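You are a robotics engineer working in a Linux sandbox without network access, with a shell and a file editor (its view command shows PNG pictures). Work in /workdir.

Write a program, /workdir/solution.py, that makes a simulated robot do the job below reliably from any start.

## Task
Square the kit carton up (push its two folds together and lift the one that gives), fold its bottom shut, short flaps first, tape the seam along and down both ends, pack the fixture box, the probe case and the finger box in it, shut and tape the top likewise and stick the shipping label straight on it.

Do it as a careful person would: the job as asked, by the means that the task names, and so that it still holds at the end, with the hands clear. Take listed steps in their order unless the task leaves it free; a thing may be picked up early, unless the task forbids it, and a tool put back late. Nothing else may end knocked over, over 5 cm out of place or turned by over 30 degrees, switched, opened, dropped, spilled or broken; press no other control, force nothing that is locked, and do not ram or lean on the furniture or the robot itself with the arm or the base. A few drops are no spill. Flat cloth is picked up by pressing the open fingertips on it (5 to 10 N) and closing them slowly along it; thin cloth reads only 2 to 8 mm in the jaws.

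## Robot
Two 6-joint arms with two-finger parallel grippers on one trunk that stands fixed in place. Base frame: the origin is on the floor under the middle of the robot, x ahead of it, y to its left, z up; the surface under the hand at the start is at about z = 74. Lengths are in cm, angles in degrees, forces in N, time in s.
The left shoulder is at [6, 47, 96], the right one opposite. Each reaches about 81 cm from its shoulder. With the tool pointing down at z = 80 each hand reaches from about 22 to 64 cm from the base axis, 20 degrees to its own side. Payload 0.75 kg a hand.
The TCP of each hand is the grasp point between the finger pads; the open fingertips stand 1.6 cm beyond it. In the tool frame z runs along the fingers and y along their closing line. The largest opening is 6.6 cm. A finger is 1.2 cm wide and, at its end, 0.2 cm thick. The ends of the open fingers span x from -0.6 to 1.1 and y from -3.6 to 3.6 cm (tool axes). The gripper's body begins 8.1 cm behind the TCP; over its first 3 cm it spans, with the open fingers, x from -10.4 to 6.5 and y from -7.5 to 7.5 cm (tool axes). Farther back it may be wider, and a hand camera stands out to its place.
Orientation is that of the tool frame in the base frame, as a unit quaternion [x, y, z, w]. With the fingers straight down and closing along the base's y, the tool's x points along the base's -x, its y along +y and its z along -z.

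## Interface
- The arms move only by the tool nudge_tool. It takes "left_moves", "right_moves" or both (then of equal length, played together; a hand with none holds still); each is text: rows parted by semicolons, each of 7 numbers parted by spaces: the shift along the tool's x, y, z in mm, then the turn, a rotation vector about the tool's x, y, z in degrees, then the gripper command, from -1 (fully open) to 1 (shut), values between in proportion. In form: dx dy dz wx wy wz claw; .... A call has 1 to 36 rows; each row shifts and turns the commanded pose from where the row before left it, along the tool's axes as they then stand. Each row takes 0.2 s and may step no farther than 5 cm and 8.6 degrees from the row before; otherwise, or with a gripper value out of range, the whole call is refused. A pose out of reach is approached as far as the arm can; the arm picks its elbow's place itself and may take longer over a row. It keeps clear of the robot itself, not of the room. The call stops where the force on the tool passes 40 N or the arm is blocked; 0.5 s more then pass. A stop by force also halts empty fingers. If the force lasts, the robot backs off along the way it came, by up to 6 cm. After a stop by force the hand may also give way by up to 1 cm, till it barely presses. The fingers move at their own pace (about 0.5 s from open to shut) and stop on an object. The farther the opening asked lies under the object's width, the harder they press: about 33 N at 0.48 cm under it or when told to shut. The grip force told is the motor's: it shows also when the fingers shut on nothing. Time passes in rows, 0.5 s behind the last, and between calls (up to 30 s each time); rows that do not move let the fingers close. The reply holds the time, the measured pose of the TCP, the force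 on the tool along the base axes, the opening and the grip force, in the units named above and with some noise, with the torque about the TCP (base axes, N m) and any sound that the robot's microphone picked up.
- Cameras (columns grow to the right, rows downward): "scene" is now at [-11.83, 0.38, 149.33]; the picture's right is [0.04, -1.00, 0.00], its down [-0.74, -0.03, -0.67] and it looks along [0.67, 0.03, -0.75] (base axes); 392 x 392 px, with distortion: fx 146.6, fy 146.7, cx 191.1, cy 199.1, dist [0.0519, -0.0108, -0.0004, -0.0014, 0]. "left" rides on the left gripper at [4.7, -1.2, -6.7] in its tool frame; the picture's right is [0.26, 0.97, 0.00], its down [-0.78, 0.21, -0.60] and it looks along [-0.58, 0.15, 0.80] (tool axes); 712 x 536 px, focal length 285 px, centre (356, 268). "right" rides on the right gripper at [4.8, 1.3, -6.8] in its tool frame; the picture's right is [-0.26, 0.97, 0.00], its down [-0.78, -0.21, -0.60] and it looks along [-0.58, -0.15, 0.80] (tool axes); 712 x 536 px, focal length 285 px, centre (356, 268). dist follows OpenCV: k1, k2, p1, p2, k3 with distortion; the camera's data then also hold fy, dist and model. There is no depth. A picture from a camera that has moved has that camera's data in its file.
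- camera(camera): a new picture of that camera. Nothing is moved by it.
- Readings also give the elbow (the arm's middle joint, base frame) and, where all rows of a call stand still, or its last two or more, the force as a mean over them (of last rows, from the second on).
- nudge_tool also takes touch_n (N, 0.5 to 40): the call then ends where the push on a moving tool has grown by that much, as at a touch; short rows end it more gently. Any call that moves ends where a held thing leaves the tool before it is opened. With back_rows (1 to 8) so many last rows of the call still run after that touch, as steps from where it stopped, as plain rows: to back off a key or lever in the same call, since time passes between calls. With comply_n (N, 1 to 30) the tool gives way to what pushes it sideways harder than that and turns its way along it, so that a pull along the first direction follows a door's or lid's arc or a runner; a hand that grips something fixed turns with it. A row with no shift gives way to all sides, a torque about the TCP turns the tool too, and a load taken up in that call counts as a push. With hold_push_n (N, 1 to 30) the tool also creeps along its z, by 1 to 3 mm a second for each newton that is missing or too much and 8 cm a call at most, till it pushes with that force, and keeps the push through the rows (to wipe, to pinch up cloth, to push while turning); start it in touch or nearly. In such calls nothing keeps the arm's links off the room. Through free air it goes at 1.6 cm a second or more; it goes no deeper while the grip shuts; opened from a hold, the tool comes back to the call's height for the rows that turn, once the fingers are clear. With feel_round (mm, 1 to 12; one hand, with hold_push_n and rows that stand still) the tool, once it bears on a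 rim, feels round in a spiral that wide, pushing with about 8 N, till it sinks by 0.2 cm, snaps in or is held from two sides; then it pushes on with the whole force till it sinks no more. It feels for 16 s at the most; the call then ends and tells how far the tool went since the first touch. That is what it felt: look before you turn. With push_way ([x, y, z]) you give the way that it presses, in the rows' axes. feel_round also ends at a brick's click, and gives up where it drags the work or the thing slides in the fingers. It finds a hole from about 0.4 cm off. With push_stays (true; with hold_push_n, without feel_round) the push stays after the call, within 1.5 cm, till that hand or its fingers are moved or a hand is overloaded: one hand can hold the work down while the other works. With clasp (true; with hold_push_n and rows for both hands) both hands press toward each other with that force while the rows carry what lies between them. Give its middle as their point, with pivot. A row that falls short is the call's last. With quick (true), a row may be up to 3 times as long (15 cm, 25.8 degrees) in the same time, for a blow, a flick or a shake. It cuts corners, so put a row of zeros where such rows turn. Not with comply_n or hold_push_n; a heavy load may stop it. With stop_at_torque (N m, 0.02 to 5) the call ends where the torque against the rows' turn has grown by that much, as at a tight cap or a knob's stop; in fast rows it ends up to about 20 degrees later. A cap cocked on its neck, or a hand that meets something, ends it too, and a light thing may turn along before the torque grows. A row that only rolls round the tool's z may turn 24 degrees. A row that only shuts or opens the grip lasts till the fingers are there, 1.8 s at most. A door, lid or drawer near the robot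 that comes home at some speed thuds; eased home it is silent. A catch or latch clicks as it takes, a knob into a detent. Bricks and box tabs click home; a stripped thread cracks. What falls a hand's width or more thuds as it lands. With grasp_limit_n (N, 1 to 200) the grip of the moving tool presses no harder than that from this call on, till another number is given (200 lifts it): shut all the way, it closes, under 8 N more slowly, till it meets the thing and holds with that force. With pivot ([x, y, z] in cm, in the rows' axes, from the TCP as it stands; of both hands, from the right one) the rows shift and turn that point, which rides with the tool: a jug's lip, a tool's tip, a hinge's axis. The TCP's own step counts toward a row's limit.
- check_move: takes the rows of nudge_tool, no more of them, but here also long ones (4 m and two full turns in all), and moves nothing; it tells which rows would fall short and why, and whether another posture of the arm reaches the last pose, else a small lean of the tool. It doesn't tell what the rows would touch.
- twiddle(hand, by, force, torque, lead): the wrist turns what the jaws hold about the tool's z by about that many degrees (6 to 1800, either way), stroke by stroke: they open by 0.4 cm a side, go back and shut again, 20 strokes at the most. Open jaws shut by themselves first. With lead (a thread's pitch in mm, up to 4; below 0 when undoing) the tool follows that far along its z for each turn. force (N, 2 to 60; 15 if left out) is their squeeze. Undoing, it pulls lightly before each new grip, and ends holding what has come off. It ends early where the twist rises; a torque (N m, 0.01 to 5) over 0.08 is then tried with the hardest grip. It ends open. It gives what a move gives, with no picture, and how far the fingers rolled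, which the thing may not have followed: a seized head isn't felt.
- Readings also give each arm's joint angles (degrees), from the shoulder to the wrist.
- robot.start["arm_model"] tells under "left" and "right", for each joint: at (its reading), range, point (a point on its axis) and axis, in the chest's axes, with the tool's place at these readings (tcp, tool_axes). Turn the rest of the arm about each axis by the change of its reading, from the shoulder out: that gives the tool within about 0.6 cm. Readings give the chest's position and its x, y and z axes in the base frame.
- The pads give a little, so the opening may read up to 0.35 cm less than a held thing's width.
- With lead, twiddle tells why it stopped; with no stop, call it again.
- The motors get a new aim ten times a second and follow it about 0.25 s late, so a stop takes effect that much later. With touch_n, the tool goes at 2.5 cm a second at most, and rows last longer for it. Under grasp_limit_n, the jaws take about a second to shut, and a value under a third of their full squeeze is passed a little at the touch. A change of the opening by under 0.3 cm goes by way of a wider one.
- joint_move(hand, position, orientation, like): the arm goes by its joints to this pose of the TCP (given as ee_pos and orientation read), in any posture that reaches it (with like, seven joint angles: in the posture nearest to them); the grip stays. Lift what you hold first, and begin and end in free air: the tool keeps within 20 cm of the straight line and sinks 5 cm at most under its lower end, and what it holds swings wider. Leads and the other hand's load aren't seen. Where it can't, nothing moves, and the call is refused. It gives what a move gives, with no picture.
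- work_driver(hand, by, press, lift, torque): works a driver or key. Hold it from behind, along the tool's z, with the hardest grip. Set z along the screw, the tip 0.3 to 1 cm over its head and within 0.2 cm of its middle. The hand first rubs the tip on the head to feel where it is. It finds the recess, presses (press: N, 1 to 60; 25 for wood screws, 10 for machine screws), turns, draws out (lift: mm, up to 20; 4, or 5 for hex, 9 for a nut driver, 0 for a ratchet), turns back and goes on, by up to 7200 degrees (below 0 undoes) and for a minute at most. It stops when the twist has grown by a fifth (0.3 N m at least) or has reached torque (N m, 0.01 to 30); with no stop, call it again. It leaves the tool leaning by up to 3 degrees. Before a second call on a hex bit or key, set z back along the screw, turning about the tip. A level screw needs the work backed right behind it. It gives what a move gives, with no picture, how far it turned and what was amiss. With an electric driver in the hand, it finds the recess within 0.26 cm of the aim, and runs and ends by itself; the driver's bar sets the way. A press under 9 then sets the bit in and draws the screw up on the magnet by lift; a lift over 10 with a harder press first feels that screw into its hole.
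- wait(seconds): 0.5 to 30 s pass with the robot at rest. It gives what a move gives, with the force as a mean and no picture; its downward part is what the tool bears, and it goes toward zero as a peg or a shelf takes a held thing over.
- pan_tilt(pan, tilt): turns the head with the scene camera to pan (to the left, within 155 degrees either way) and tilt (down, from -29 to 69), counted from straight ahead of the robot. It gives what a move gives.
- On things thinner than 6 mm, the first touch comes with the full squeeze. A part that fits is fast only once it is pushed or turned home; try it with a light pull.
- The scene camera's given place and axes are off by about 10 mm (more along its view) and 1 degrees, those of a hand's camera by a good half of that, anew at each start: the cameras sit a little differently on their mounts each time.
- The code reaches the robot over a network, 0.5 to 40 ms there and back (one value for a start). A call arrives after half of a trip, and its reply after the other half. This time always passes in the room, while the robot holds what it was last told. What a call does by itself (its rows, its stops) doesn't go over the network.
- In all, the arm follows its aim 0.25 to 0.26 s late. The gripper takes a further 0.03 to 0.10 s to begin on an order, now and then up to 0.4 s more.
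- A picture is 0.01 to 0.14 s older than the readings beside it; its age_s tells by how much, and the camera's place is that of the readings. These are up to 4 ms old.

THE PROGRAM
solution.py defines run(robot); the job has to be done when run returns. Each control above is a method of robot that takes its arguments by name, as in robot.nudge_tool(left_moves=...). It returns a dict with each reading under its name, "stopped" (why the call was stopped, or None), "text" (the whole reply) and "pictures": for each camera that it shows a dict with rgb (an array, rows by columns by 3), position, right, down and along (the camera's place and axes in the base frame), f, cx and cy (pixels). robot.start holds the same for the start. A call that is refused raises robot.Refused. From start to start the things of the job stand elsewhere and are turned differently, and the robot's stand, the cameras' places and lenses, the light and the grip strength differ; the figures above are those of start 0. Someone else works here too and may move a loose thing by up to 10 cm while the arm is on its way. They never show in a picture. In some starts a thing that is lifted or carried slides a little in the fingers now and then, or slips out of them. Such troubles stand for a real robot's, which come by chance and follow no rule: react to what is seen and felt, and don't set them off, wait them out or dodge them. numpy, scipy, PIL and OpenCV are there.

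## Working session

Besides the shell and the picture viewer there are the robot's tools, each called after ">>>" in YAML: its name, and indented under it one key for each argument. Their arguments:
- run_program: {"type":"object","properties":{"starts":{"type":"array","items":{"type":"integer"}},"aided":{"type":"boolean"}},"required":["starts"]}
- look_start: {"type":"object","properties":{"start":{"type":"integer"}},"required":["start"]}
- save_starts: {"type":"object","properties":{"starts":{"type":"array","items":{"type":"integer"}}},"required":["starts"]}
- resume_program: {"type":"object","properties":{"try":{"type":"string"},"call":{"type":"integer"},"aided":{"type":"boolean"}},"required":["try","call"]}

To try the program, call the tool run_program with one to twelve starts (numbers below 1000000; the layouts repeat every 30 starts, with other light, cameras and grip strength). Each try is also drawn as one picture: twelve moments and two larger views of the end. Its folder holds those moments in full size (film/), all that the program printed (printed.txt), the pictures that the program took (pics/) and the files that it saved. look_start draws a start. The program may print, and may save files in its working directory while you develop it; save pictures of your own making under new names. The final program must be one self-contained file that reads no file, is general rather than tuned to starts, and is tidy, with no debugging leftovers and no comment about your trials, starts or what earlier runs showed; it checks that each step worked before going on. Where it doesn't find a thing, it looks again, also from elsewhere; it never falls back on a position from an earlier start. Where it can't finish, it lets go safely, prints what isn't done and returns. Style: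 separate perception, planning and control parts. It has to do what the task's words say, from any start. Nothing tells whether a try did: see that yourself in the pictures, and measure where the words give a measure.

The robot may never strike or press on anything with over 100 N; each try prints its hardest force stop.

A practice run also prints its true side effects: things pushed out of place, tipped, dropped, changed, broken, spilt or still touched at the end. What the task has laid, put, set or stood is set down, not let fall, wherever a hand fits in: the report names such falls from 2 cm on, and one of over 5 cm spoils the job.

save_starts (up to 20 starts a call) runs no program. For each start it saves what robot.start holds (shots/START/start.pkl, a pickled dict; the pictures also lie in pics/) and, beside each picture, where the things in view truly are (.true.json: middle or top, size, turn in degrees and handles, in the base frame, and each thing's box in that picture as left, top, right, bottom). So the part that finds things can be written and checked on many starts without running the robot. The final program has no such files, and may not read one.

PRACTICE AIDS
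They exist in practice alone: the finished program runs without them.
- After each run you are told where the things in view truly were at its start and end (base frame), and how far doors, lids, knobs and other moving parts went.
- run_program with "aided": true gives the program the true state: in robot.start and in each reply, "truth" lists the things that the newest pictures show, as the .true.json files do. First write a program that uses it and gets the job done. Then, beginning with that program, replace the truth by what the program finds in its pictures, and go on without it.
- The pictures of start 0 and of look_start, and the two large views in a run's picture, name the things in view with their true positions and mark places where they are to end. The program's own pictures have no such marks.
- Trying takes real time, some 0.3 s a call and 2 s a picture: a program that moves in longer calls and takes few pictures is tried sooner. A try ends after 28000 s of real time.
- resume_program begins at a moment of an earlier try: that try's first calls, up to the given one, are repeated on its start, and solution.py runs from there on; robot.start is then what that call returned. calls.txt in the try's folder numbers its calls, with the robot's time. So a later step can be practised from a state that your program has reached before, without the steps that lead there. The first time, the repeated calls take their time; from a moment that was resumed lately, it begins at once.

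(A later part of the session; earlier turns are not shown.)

```bash
cd /workdir && ls && wc -l src/*.py && cat src/p0_head.py src/p1_geometry.py src/p2_things.py
```

```text
__pycache__
dry.py
last.sh
lib.py
mk.sh
pics
py.sh
res.sh
runs
see.sh
sheet.py
shots
solution.py
src
start0
tile.py
v
   110 src/base0.py
   132 src/base1.py
   160 src/dev.py
   128 src/dev_old.py
    25 src/e1.py
    19 src/e10.py
     9 src/e11.py
    20 src/e12.py
    22 src/e13.py
    46 src/e14.py
    25 src/e15.py
    25 src/e16.py
    21 src/e17.py
    26 src/e18.py
    19 src/e19.py
    11 src/e2.py
    12 src/e20.py
    23 src/e21.py
    18 src/e22.py
    27 src/e23.py
     9 src/e24.py
    15 src/e25.py
    18 src/e26.py
    15 src/e27.py
    16 src/e28.py
    17 src/e29.py
    22 src/e3.py
    24 src/e30.py
    25 src/e4.py
    14 src/e5.py
    18 src/e6.py
    17 src/e7.py
    14 src/e8.py
    19 src/e9.py
    11 src/p0_head.py
    94 src/p1_geometry.py
   131 src/p2_things.py
   268 src/p3_control.py
   188 src/p4a_camera.py
   107 src/p4b_find.py
   173 src/p5_carton.py
   107 src/p6_tape.py
   115 src/p7_pack.py
   220 src/p8_job.py
    43 src/vis0.py
  2578 total
"""Erects, packs, tapes and labels the kit carton.

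Parts: geometry, the things' measures, control, perception, planning.
"""
from dataclasses import dataclass, replace

import cv2
import numpy as np
from scipy.optimize import least_squares
from scipy.spatial.transform import Rotation

# ======================================================================================
# Geometry: poses are 4 x 4 matrices, lengths in cm, angles in degrees, forces in N
# ======================================================================================

X, Y, Z = np.eye(3)
HANDS = ("left", "right")


class Failure(Exception):
    """A step of the job could not be done."""


def unit(v):
    v = np.asarray(v, float)
    return v / np.linalg.norm(v)


def cos(angle):
    return np.cos(np.radians(angle))


def sin(angle):
    return np.sin(np.radians(angle))


def wrap(angle, period=360.0):
    return (angle + period / 2) % period - period / 2


def heading_of(v):
    return np.degrees(np.arctan2(v[1], v[0]))


def rot(axis, angle):
    return cv2.Rodrigues(unit(axis) * np.radians(angle))[0]


def turn_of(R):
    """Rotation vector of a rotation matrix, in degrees."""
    return Rotation.from_matrix(R).as_rotvec(degrees=True)


def frame(p=(0, 0, 0), R=np.eye(3)):
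    T = np.eye(4)
    T[:3, :3], T[:3, 3] = R, p
    return T


def twist(v):
    """Pose from a shift and a rotation vector."""
    return frame(v[:3], cv2.Rodrigues(np.radians(np.asarray(v[3:6], float)))[0])


def inv(T):
    return frame(-T[:3, :3].T @ T[:3, 3], T[:3, :3].T)


def apply(T, points):
    return np.asarray(points, float) @ T[:3, :3].T + T[:3, 3]


def shifted(T, by):
    return frame(by) @ T


def about(point, axis, angle):
    """The motion that turns things about a line."""
    R, point = rot(axis, angle), np.asarray(point, float)
    return frame(point - R @ point, R)


def between(A, B, s):
    turn = twist(np.r_[0, 0, 0, s * turn_of(A[:3, :3].T @ B[:3, :3])])
    return frame(A[:3, 3] + s * (B[:3, 3] - A[:3, 3]), A[:3, :3] @ turn[:3, :3])


def distance(A, B):
    """Shift and turn that part two poses."""
    return np.linalg.norm(A[:3, 3] - B[:3, 3]), np.linalg.norm(turn_of(A[:3, :3].T @ B[:3, :3]))


def pointing(heading, dip, roll=0.0):
    """Tool axes: the fingers head that way and dip below the level; at roll 0 they close level."""
    return rot(Z, heading) @ rot(Y, dip - 90) @ np.diag([-1.0, 1.0, -1.0]) @ rot(Z, roll)


FINGERTIP = np.array([0.0, 0.0, 1.6])


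def tip_at(point, R, part=FINGERTIP):
    """The tool pose with axes R that puts a part of the hand at the point."""
    return frame(np.asarray(point, float) - R @ np.asarray(part, float), R)


# ======================================================================================
# The things: their measures and shapes
# ======================================================================================

TABLE = 74.0
HALF_LENGTH, HALF_WIDTH, CARD, FLAP = 12.0, 8.5, 0.35, 8.5  # the carton's inside, its card and its flaps
LONG_HINGE, SHORT_HINGE = 5.07, 4.7  # from the walls' middle
FLOOR = 0.8  # of the upright carton, over the table
FLAT, SQUARE = 2.0, 88.0  # angles between the carton's walls
LYING, BOTTOM_UP, UPRIGHT = 0, 1, 3  # quarter turns from lying with the bottom toward the robot

# The tape gun's frame has x toward its nose and z along the roll's axle.
ROLL, ROLL_RADIUS, HALF_TAPE = np.array([3.6, 0.9, 0]), 5.43, 2.4
ROLLER, ROLLER_RADIUS, BLADE = np.array([14.15, -5.1, 0]), 1.2, np.array([12.8, -2.7, 0])
HANDLE, HANDLE_SIZE = np.array([-8.95, -1.65, 0]), np.array([12.7, 2, 3])
GUN_HOLD = np.array([-4.6, -1.65, 0])  # on the handle, next to the roll
GUN_WEIGHT, GUN_MASS_CENTRE = 3.3, np.array([2.0, 0, 0])

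# The two faces that meet at each edge of a block
SIDE_A, SIDE_B = np.array([(np.eye(3)[a] * s, np.eye(3)[(a + 1) % 3] * t)
                           for a in range(3) for s in (-1, 1) for t in (-1, 1)]).transpose(1, 0, 2)


def on_table(x, y, heading=0.0):
    return frame([x, y, TABLE], rot(Z, heading))


@dataclass(frozen=True)
class Carton:
    """Where the carton stands and how it is folded."""

    place: np.ndarray  # a frame on the table under its middle, with y along the seam
    turns: int = LYING
    shear: float = FLAT
    bottom: tuple = (0, 0, 0, 0)  # the flaps' angles, counted inward: front, back, left, right
    top: tuple = (0, 0, 0, 0)

    @property
    def middle(self):
        """The height of the walls' middle over the table."""
        return {BOTTOM_UP: LONG_HINGE + FLAP, UPRIGHT: LONG_HINGE + CARD / 2}.get(self.turns, CARD + HALF_WIDTH * sin(self.shear))

    @property
    def lid(self):
        """The height of the upper flaps when they are shut."""
        return self.middle + LONG_HINGE + CARD / 2

    @property
    def upper(self):
        """The angles of the upper flaps: near, far, left, right."""
        return self.bottom if self.turns == BOTTOM_UP else (self.top[1], self.top[0], *self.top[2:])

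    def folded(self, long, short):
        """The carton with its upper flaps at these angles."""
        return replace(self, **{"bottom" if self.turns == BOTTOM_UP else "top": (long, long, short, short)})

    def changed(self, by):
        """The carton shifted along its x and y, turned, sheared and with its flaps bent by twelve numbers."""
        return Carton(self.place @ frame([by[0], by[1], 0], rot(Z, by[2])), self.turns, self.shear + by[3],
                      tuple(self.bottom + by[4:8]), tuple(self.top + by[8:12]))

    def blocks(self):
        """Its walls and flaps, each as a pose and half sizes."""
        across = HALF_WIDTH * np.array([sin(self.shear), cos(self.shear), 0])
        body = self.place @ frame(self.middle * Z, rot(Y, 90 * (self.turns + 1)))
        walls = [(across, Y), (-across, -Y), (HALF_LENGTH * Y, -unit(across)), (-HALF_LENGTH * Y, unit(across))]
        blocks = []
        for k, (middle, along) in enumerate(walls):
            half, hinge = (HALF_LENGTH, LONG_HINGE) if k < 2 else (HALF_WIDTH, SHORT_HINGE)
            out = np.array([along[1], -along[0], 0])
            wall = body @ frame(middle + CARD / 2 * out, np.array([out, along, Z]).T)
            blocks.append((wall, (CARD / 2, half, hinge)))
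            for end, angles in ((-1, self.bottom), (1, self.top)):
                flap = wall @ frame(end * hinge * Z, rot(Y, -end * angles[k])) @ frame(end * FLAP / 2 * Z)
                blocks.append((flap, (CARD / 2, half - CARD, FLAP / 2)))
        return blocks

    def holds(self, points):
        """Whether points lie over the standing carton's footprint."""
        return (abs(apply(inv(self.place), points)[..., :2]) < (HALF_WIDTH, HALF_LENGTH)).all(-1)


def block_edges(size, middle):
    """Each edge as its two ends, short of the corners, and the normals of the two faces that meet there."""
    ends = [middle + (SIDE_A + SIDE_B + end * np.cross(SIDE_A, SIDE_B)) * size / 2 for end in (-0.85, 0.85)]
    return np.stack([*ends, SIDE_A, SIDE_B], 1)


def ring(middle, radius, first=0):
    return np.add(middle, [[radius * cos(angle), radius * sin(angle), 0] for angle in range(first, first + 360, 30)])


def rim_edges(middle, radius):
    """The edges of a drum that is as wide as the tape."""
    return np.concatenate([np.stack([ring(middle + HALF_TAPE * face, radius, -10), ring(middle + HALF_TAPE * face, radius, 10),
                                     ring(0, 1), np.tile(face, (12, 1))], 1) for face in (Z, -Z)])


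@dataclass(frozen=True, eq=False)
class Thing:
    """A loose thing as the cameras know it."""

    name: str
    size: np.ndarray
    height: float  # of its frame, when it is at rest
    edges: np.ndarray
    spots: dict  # for each of its colours, points that have it
    period: float = 180.0  # the turn after which it looks the same


def plain_box(name, size, colour, above=0.0):
    size = np.array(size, float)
    spots = size * [[x, y, 0.5] for x in (-0.38, -0.13, 0.13, 0.38) for y in (-0.35, 0, 0.35)]
    return Thing(name, size, TABLE + above + size[2] / 2, block_edges(size, 0), {colour: spots})


def drum_edges(origin=0):
    return np.concatenate([rim_edges(ROLL - origin, ROLL_RADIUS), rim_edges(ROLLER - origin, ROLLER_RADIUS)])


PROBE_CASE = plain_box("probe case", (10.5, 4.2, 2.8), "orange")
FINGER_BOX = plain_box("finger box", (8, 5, 3.4), "white")
FIXTURE_BOX = plain_box("fixture box", (9.5, 5.5, 4.5), "blue")
LABEL = plain_box("shipping label", (11.4, 7.6, 0), "white", 7.5)
GUN = Thing("tape gun", HANDLE_SIZE, TABLE + 2.9, np.concatenate([block_edges(HANDLE_SIZE, HANDLE), drum_edges()]),
            {"red": np.linspace(HANDLE - 4 * X, HANDLE + 6 * X, 11), "amber": ring(ROLL + 1.7 * Z, 4.7)}, 360)
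HELD_GUN = replace(GUN, edges=drum_edges(GUN_HOLD), spots={  # its drums from the tape's side; its frame lies in the jaws
    "amber": [[x, y, z] for x, y in ((1, -3.9), (3.6, -4.5), (6.2, -3.9), (13.3, -6), (14.1, -6.3))
              for z in (-1.8, 0, 1.8)] - GUN_HOLD})
```

```bash
cd /workdir && cat src/p3_control.py src/p6_tape.py
```

```text
# ======================================================================================
# Control: the arms' model and the motion commands
# ======================================================================================

JOINTS = [0, 1, 3, 4, 5, 6]
STIFFNESS = np.array([86, 200, 160, 49, 49, 45])  # N m per radian
FRICTION = np.array([0.35, 0.6, 0.6, 0.23, 0.22, 0.4])  # degrees that a moving joint trails
SAG = np.array([0, 0.16, 0.15, 0.8, 0.5, 0])  # degrees per N m of the arm's own weight
OPEN_WIDTH = 6.6
REACH = 58.5  # from shoulder to wrist, with the elbow still bent


class Arm:
    """Kinematics, calibration and servo state of one arm. Its poses are true poses."""

    def __init__(self, name, start):
        model = start["arm_model"][name]
        chest = frame(start["chest position"], np.array(start["chest axes"]).T)
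        self.name = name
        self.side = 1 if name == "left" else -1
        self.rest = np.array(model["at"])[JOINTS]
        self.limits = np.array(model["range"])[JOINTS]
        self.points = apply(chest, np.array(model["point"])[JOINTS])
        self.axes = np.array([chest[:3, :3] @ unit(model["axis"][j]) for j in JOINTS])
        self.tool = chest @ frame(model["tcp"], Rotation.from_matrix(np.array(model["tool_axes"]).T).as_matrix())
        upright, joints, _ = self.chain(np.zeros(6))
        self.shoulder, self.upper_arm = joints[1], joints[2] - joints[1]
        self.forearm, self.hand_length = joints[4, 2] - joints[2, 2], upright[2, 3] - joints[4, 2]
        self.offset = np.zeros(6)  # true joint angles less their readings
        self.lean = np.eye(4)  # how the whole arm stands off its given place
        self.read(start)
        self.sent = self.reading  # the robot's commanded pose
        self.goal = self.pose
        self.goal_angles = self.angles
        self.push = np.zeros(3)  # force that the hand is to exert
        self.contact = FINGERTIP  # where it acts, in the tool frame
        self.load = np.zeros(4)  # weight of what is held, and where it acts in the tool frame
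        self.slack = np.zeros(6)  # way that each joint last moved
        self.trim = np.zeros(6)
        self.claw = -1.0

    def read(self, reply):
        def get(key):
            return np.array(reply[f"{self.name}_{key}"])
        self.reading = frame(get("ee_pos"), Rotation.from_quat(get("orientation")).as_matrix())
        self.motors = get("joint angles")[JOINTS]
        self.force, self.width = get("force"), float(get("gripper_width"))

    @property
    def angles(self):
        return self.motors + self.offset

    @property
    def pose(self):
        return self.correction(self.motors) @ self.reading

    def off_goal(self, part=FINGERTIP):
        """How far a part of the hand stands off its goal."""
        return apply(self.pose, part) - apply(self.goal, part)

    def correction(self, motors):
        """The motion from a pose as read to the true pose."""
        return self.forward(motors + self.offset) @ inv(self.chain(motors)[0])

    def chain(self, q):
        """Tool pose, and a point and the direction of each joint's axis, by the robot's own model."""
        T, points, axes = np.eye(4), np.empty((6, 3)), np.empty((6, 3))
        for j in range(6):
            points[j], axes[j] = apply(T, self.points[j]), T[:3, :3] @ self.axes[j]
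            T = T @ about(self.points[j], self.axes[j], q[j] - self.rest[j])
        return T @ self.tool, points, axes

    def forward(self, q):
        return self.lean @ self.chain(q)[0]

    def postures(self, goal):
        """The two sets of joint angles, with the wrist bent either way, that bring the tool nearest to a pose."""
        goal = inv(self.lean) @ goal
        wrist = goal[:3, 3] - self.hand_length * goal[:3, 2] - self.shoulder
        swing, span = heading_of(wrist), np.linalg.norm(wrist)
        upper, fore = np.linalg.norm(self.upper_arm), self.forearm
        elbow = np.degrees(np.arccos(np.clip((span ** 2 - upper ** 2 - fore ** 2) / (2 * upper * fore), -1, 1)))
        pitch = np.degrees(np.arccos(wrist[2] / span)) - heading_of([upper + fore * cos(elbow), fore * sin(elbow)])
        crook = heading_of(self.upper_arm[[2, 0]])
        R = (rot(Z, swing) @ rot(Y, pitch + elbow)).T @ goal[:3, :3]
        roll, bend = heading_of(R[:, 2]), np.degrees(np.arccos(np.clip(R[2, 2], -1, 1)))
        spin = heading_of((rot(Y, -bend) @ rot(Z, -roll) @ R)[:, 0])
        way = -self.side
        return [wrap(np.array([way * swing, pitch - crook, elbow + crook, way * roll + flip, bend * sign, way * spin + flip]))
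                for flip, sign in ((0, 1), (180, -1))]

    def inverse(self, goal, q):
        """The joint angles for a pose that lie nearest to q."""
        return min((q + wrap(other - q) for other in self.postures(goal)), key=lambda other: abs(other - q).sum())

    def margin(self, q):
        """Degrees to the nearest joint limit, stretched elbow or straight wrist."""
        motors = q - self.offset
        return min(*(motors - self.limits[:, 0]), *(self.limits[:, 1] - motors), q[2] - 15, abs(q[4]))

    def lead(self, q, push):
        """How far the motors' aim must lie off q to bear weight and friction and exert the push."""
        T, points, axes = self.chain(q)

        def torques(point, force, last=5):
            return (np.cross(point - points, force) * axes).sum(1) / 100 * (np.arange(6) <= last)
        weight = (torques((points[1] + points[2]) / 2, 7.8 * Z, 1) + torques((points[2] + points[4]) / 2, 6.9 * Z, 2)
                  + torques(apply(T, [-0.5, 0, -12]), 7.8 * Z))
        outer = torques(apply(T, self.contact), push) + torques(apply(T, self.load[1:]), self.load[0] * Z)
        return SAG * weight + np.degrees(outer / STIFFNESS) + FRICTION * self.slack + self.trim

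    def aim(self, q, push):
        """The motors' aim for true angles q, kept within their range."""
        return np.clip(q - self.offset + self.lead(q, push), self.limits[:, 0] + 0.3, self.limits[:, 1] - 0.3)

    def row(self, goal, push):
        """Advances the goal and gives the row that commands it."""
        q = self.inverse(goal, self.goal_angles)
        self.slack = np.clip(self.slack + (q - self.goal_angles) / 0.15, -1, 1)
        self.goal, self.goal_angles, self.push = goal, q, push
        aim = self.chain(self.aim(q, push))[0]
        shift, turn = distance(self.sent, aim)
        step = inv(self.sent) @ between(self.sent, aim, min(1, 4.9 / (shift + 1e-9), 8.5 / (turn + 1e-9)))
        numbers = np.r_[10 * step[:3, 3], turn_of(step[:3, :3])].round(3)
        self.sent = self.sent @ twist(np.r_[numbers[:3] / 10, numbers[3:]])
        return " ".join(f"{v:.3f}" for v in [*numbers, self.claw])

    def posture_for(self, path):
        """The joint angles at the start of a path from which it is followed most safely."""
        def merit(q):
            least = self.margin(q)
            start = q
            for A, B in zip(path, path[1:]):
                count = int(max(np.divide(distance(A, B), (3, 6)))) + 1
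                for k in range(count):
                    q = self.inverse(between(A, B, (k + 1) / count), q)
                    least = min(least, self.margin(q))
            return min(least, 15) - 5 * (start[4] * self.goal_angles[4] < 0)
        return max(self.postures(path[0]), key=merit)

    def raised(self, pose, height):
        """The pose lifted to at least that height, and drawn in if it would be out of reach there."""
        pose = shifted(pose, max(0, height - pose[2, 3]) * Z)
        wrist = pose[:3, 3] - self.hand_length * pose[:3, 2] - self.shoulder
        excess = np.linalg.norm(wrist[:2]) - np.sqrt(max(REACH ** 2 - wrist[2] ** 2, 0))
        return shifted(pose, -max(0, excess) * unit(wrist * [1, 1, 0]))

    def swing_to(self, end):
        """A path that runs straight in the joints' angles."""
        start = self.goal_angles
        count = int(abs(end - start).max() / 2) + 1
        path = [self.forward(start + (end - start) * k / count) for k in range(count + 1)]
        kept = path[:1]
        for pose, after in zip(path[1:], path[2:]):
            if max(np.divide(distance(kept[-1], after), (3, 6))) > 1:
                kept.append(pose)
        return kept[1:] + path[-1:]

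    def restart(self):
        """Takes up the place where a stopped call left the hand."""
        self.sent, self.goal, self.goal_angles = self.reading, self.pose, self.angles
        self.push, self.slack, self.trim = np.zeros(3), np.zeros(6), np.zeros(6)


class Motion:
    """Moves the hands along paths of poses and keeps the readings up to date."""

    def __init__(self, robot):
        self.robot = robot
        self.arms = {name: Arm(name, robot.start) for name in HANDS}
        self.left, self.right = self.arms["left"], self.arms["right"]
        self.heard = []  # sounds since the list was last emptied

    def call(self, control, **arguments):
        try:
            reply = getattr(self.robot, control)(**arguments)
        except self.robot.Refused as refusal:
            raise Failure(f"the robot refused a move ({refusal})") from refusal
        for arm in self.arms.values():
            arm.read(reply)
        self.heard += [sound for line in reply["text"].splitlines() if line.startswith("heard:")
                       for sound in line[6:].replace(",", " ").split()]
        return reply

    def jump(self, arm, q):
        """Moves an arm by its joints, which also makes the robot's commanded pose known. Needs free air."""
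        arm.restart()
        motors = arm.aim(q, np.zeros(3))
        arm.sent, arm.goal, arm.goal_angles = arm.chain(motors)[0], arm.forward(q), q
        self.call("joint_move", hand=arm.name, position=arm.sent[:3, 3].tolist(), like=np.insert(motors, 2, 0).tolist(),
                  orientation=Rotation.from_matrix(arm.sent[:3, :3]).as_quat().tolist())

    def travel(self, height, **paths):
        """Brings hands, up and over at that height above the table, to the starts of the paths that they follow next."""
        height += TABLE
        ends = {}
        for name, path in paths.items():
            arm = self.arms[name]
            path = [w[0] if isinstance(w, tuple) else w for w in (path if isinstance(path, list) else [path])]
            ends[name] = path[0], arm.posture_for([arm.raised(path[0], height)] + path)
        self.move(**{name: self.arms[name].raised(self.arms[name].goal, height) for name in paths})
        for name, (_, q) in ends.items():
            if q[4] * self.arms[name].goal_angles[4] < 0:
                self.jump(self.arms[name], q)
        self.move(**{name: self.arms[name].swing_to(q) for name, (_, q) in ends.items()})
        self.move(**{name: first for name, (first, _) in ends.items()}, step=2)
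        self.settle(*(self.arms[name] for name in paths))

    def move(self, left=None, right=None, step=3.0, turn=6.0, rest=0, **options):
        """Plays the hands' paths together; fails if the robot stops on the way.

        A path is a waypoint or a list of them; a waypoint is a pose, or a pose and the force to exert there.
        """
        paths = {}
        for arm, path in ((self.left, left), (self.right, right)):
            if path is not None:
                path = path if isinstance(path, list) else [path]
                paths[arm] = [(arm.goal, arm.push)] + [w if isinstance(w, tuple) else (w, np.zeros(3)) for w in path]
        ticks = []
        for i in range(1, max(map(len, paths.values()))):
            legs = {arm: (path[min(i, len(path)) - 1], path[min(i, len(path) - 1)]) for arm, path in paths.items()}
            count = max(max(*np.divide(distance(A, B), (step, turn)), np.linalg.norm(np.subtract(f, g)) / 5)
                        for (A, f), (B, g) in legs.values())
            for s in np.linspace(0, 1, max(1, int(np.ceil(count - 1e-6))) + 1)[1:]:
                ticks.append({arm: (between(A, B, s), (1 - s) * np.asarray(f) + s * np.asarray(g))
                              for arm, ((A, f), (B, g)) in legs.items()})
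        ticks += ticks[-1:] * rest
        for first in range(0, len(ticks), 36):
            rows = {f"{arm.name}_moves": "; ".join(arm.row(*tick[arm]) for tick in ticks[first:first + 36])
                    for arm in paths}
            reply = self.call("nudge_tool", **rows, **options)
            if reply["stopped"]:
                for arm in paths:
                    arm.restart()
                raise Failure(f"a move was stopped ({reply['stopped']})")

    def go(self, arm, path, **options):
        self.move(**{arm.name: path}, **options)

    def play(self, *stages, **options):
        """Moves both hands through stages, each a pair of waypoints."""
        self.move(*map(list, zip(*stages)), **options)

    def set_opening(self, arm, width):
        """The opening that the fingers take with the hand's next move."""
        arm.claw = float(np.clip(1 - 2 * width / OPEN_WIDTH, -1, 1))

    def grip(self, arm, width, **options):
        self.set_opening(arm, width)
        self.go(arm, (arm.goal, arm.push), rest=3, **options)

    def settle(self, *arms, within=0.2):
        """Trims out what the servo model misses, so that free hands stand at their goals."""
        for _ in range(4):
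            off = [arm for arm in arms if max(np.divide(distance(arm.pose, arm.goal), (1, 5))) > within]
            if not off:
                return
            for arm in off:
                error = arm.goal_angles - arm.inverse(arm.pose, arm.goal_angles)
                way = np.sign(error) * (abs(error) > 0.1)
                arm.trim += np.where(way * arm.slack < 0, 0.5, 1.0) * np.clip(error, -3, 3) * abs(way)
                arm.slack = np.where(way != 0, way, arm.slack)
            self.move(**{arm.name: arm.goal for arm in off}, rest=1)

    def picture(self, camera):
        return self.robot.camera(camera=camera)["pictures"][camera]


# ======================================================================================
# Planning: taping
# ======================================================================================

GUN_GRIP = frame(GUN_HOLD, pointing(0, 90))
ROLL_RIM, PLATE_EDGE = np.array([3.3, 6.2, -2.4]), np.array([3.3, 2.1, -2.9])
TIPPING_SPOT = np.array([54.0, -38, TABLE])  # the gun is rolled up no farther ahead or to the left than this
TABS = {BOTTOM_UP: (6.2, 4.3), UPRIGHT: (4.7, 3.6)}  # how far down the first and the last end the roller goes


def tipping_path(arm, gun, grip):
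    """Hand poses that roll the lying gun up on its rim and lift it; lifted flat, it would swivel in the jaws.

    On the way the gun is drawn clear of the carton and the leaflet.
    """
    spot = apply(gun, ROLL_RIM)
    clear = np.minimum(spot - 4 * Y, TIPPING_SPOT)
    turn = wrap(heading_of(clear - arm.shoulder) + 48 - heading_of(gun[:3, 0]))
    keys = [(0, 0, 0, 0, 0), (28, 0, 1, 0, 0), (36, 1, 1, 0.4, 0), (64, 1, 1, 1, 0), (84, 1, 1, 1, 3)]
    path = []
    for k in np.linspace(0, 4, 17):
        roll, inward, aside, turned, lift = (np.interp(k, range(5), column) for column in zip(*keys))
        pose = tip_at(spot + (clear - spot) * [inward, aside, 0],
                      rot(Z, turned * turn) @ gun[:3, :3] @ rot(X, -roll), ROLL_RIM)
        path.append(shifted(pose, (TABLE + lift - apply(pose, [ROLL_RIM, PLATE_EDGE])[:, 2].min()) * Z) @ grip)
    return path


def gun_axes(tilt):
    """The gun nose down over the seam; at a tilt under 90 its handle leans ahead."""
    return rot(X, tilt - 90) @ np.array([-Z, -Y, -X]).T


def gun_hand(carton, grip, y, z, tilt):
    """The hand's pose with the roller's axle at y along the seam and z over the lid."""
    return carton.place @ tip_at([0, y, carton.lid + z], gun_axes(tilt), ROLLER) @ grip


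def grasp_gun(m, gun):
    arm = m.right
    m.set_opening(arm, 4.5)
    m.go(arm, shifted(gun @ GUN_GRIP, 4 * Z), step=2)
    m.settle(arm)
    m.go(arm, gun @ GUN_GRIP, step=0.7)
    m.settle(arm)
    m.grip(arm, 0)
    if not 1.5 < arm.width < 2.8:
        raise Failure("the tape gun's handle isn't in the jaws")


def raise_gun(m, gun, carton):
    """Lifts the gripped gun and holds it nose down before the carton's right end."""
    arm = m.right
    path = tipping_path(arm, gun, GUN_GRIP)
    m.go(arm, path[1:-4], step=1.2, turn=4)
    arm.load, arm.contact = np.r_[GUN_WEIGHT, apply(inv(GUN_GRIP), GUN_MASS_CENTRE)], apply(inv(GUN_GRIP), ROLLER)
    m.go(arm, path[-4:] + [arm.raised(path[-1], TABLE + 29)], step=1.5, turn=3)
    upright = min(arm.postures(gun_hand(carton, GUN_GRIP, -18, 3, 85)), key=lambda q: q[3])
    m.go(arm, arm.swing_to(upright), step=2, turn=5)
    m.settle(arm)


def return_gun(m, gun, grip):
    arm = m.right
    path = tipping_path(arm, gun, grip)
    m.go(arm, arm.swing_to(arm.inverse(arm.raised(path[-1], TABLE + 29), arm.goal_angles)), step=2, turn=5)
    m.go(arm, path[:-6:-1], step=1.5, turn=3)
    arm.load, arm.contact = np.zeros(4), FINGERTIP
    m.go(arm, path[-6::-1], step=1, turn=4)
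    m.grip(arm, 4.5)
    m.go(arm, shifted(arm.goal, 8 * Z), step=1.5)


def lay_tape(m, carton, grip):
    """Rolls the tape up the right end, along the seam and down the left end, and tips the blade in to cut it."""
    def at(y, z, slope, tilt, press, pull=1.0, gap=0.0):
        normal, ahead = np.array([0, sin(slope), cos(slope)]), np.array([0, cos(slope), -sin(slope)])
        _, y, z = [0, y, z] + (ROLLER_RADIUS + gap) * normal
        return gun_hand(carton, grip, y, z, tilt), carton.place[:3, :3] @ (pull * ahead - press * normal)
    left, right, end, (first, last) = m.left, m.right, HELD_LENGTH, TABS[carton.turns]
    m.go(right, at(-end, -first, -90, 85, 0, 0, 2), step=1.5)
    m.settle(right)
    m.go(right, at(-end, -first, -90, 85, 8, 0), step=0.5, rest=3)
    m.go(right, [at(-end, -2, -90, 85, 7), at(-end, -1.2, -90, 86, 1), at(-end, 0, -90, 88, 0, gap=0.6),
                 at(-end, ROLLER_RADIUS + 0.6, -90, 92, 0, gap=0.2)], step=0.5, turn=3)
    m.go(right, at(0.8 - end, 0, 0, 95, 0, gap=0.6), step=0.5, turn=3)
    m.go(right, [at(1 - end, 0, 0, 95, 7), at(1, 0, 0, 97, 8)], step=0.5, turn=3)
    aside = carton.place @ tip_at([6.8, 10.5, carton.lid], pointing(-137, 32), HEEL)  # out of the gun's way
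    m.go(left, shifted(left.goal, 2.5 * Z), step=1)
    m.set_opening(left, 0)
    m.go(left, shifted(aside, 2.5 * Z), step=1.5)
    m.go(left, (aside, -14 * Z), step=0.6, rest=1)
    m.go(right, [at(end - 3, 0, 0, 88, 8), at(end - 1.5, 0, 0, 84, 6), at(end, 0, 0, 80, 1), at(end + 2, 0, 0, 70, 0)],
         step=0.5, turn=3)
    m.go(right, [at(end, -1.2, 90, 42, 0, gap=0.8), at(end, -1.5, 90, 34, 8)], step=0.5, turn=3, rest=3)
    m.go(right, at(end, -last, 90, 36, 8), step=0.5, turn=3)
    m.heard.clear()
    for tilt in range(42, 67, 4):
        gap = max(0, (gun_axes(tilt) @ (ROLLER - BLADE))[1] - ROLLER_RADIUS)
        m.go(right, at(end, 0.3 - last, 90, tilt, 8, 0, gap), step=0.5, turn=3, rest=1)
        if "snap" in m.heard:
            break
    m.go(right, [at(end, 0.8 - last, 90, tilt, 0, 0, 1.2), at(end, 4, 90, 70, 0, 0, 1.5)], step=1)
    m.go(right, gun_hand(carton, grip, -12, 4, 85), step=2)
    m.go(left, shifted(left.goal, 4 * Z), step=1)
```

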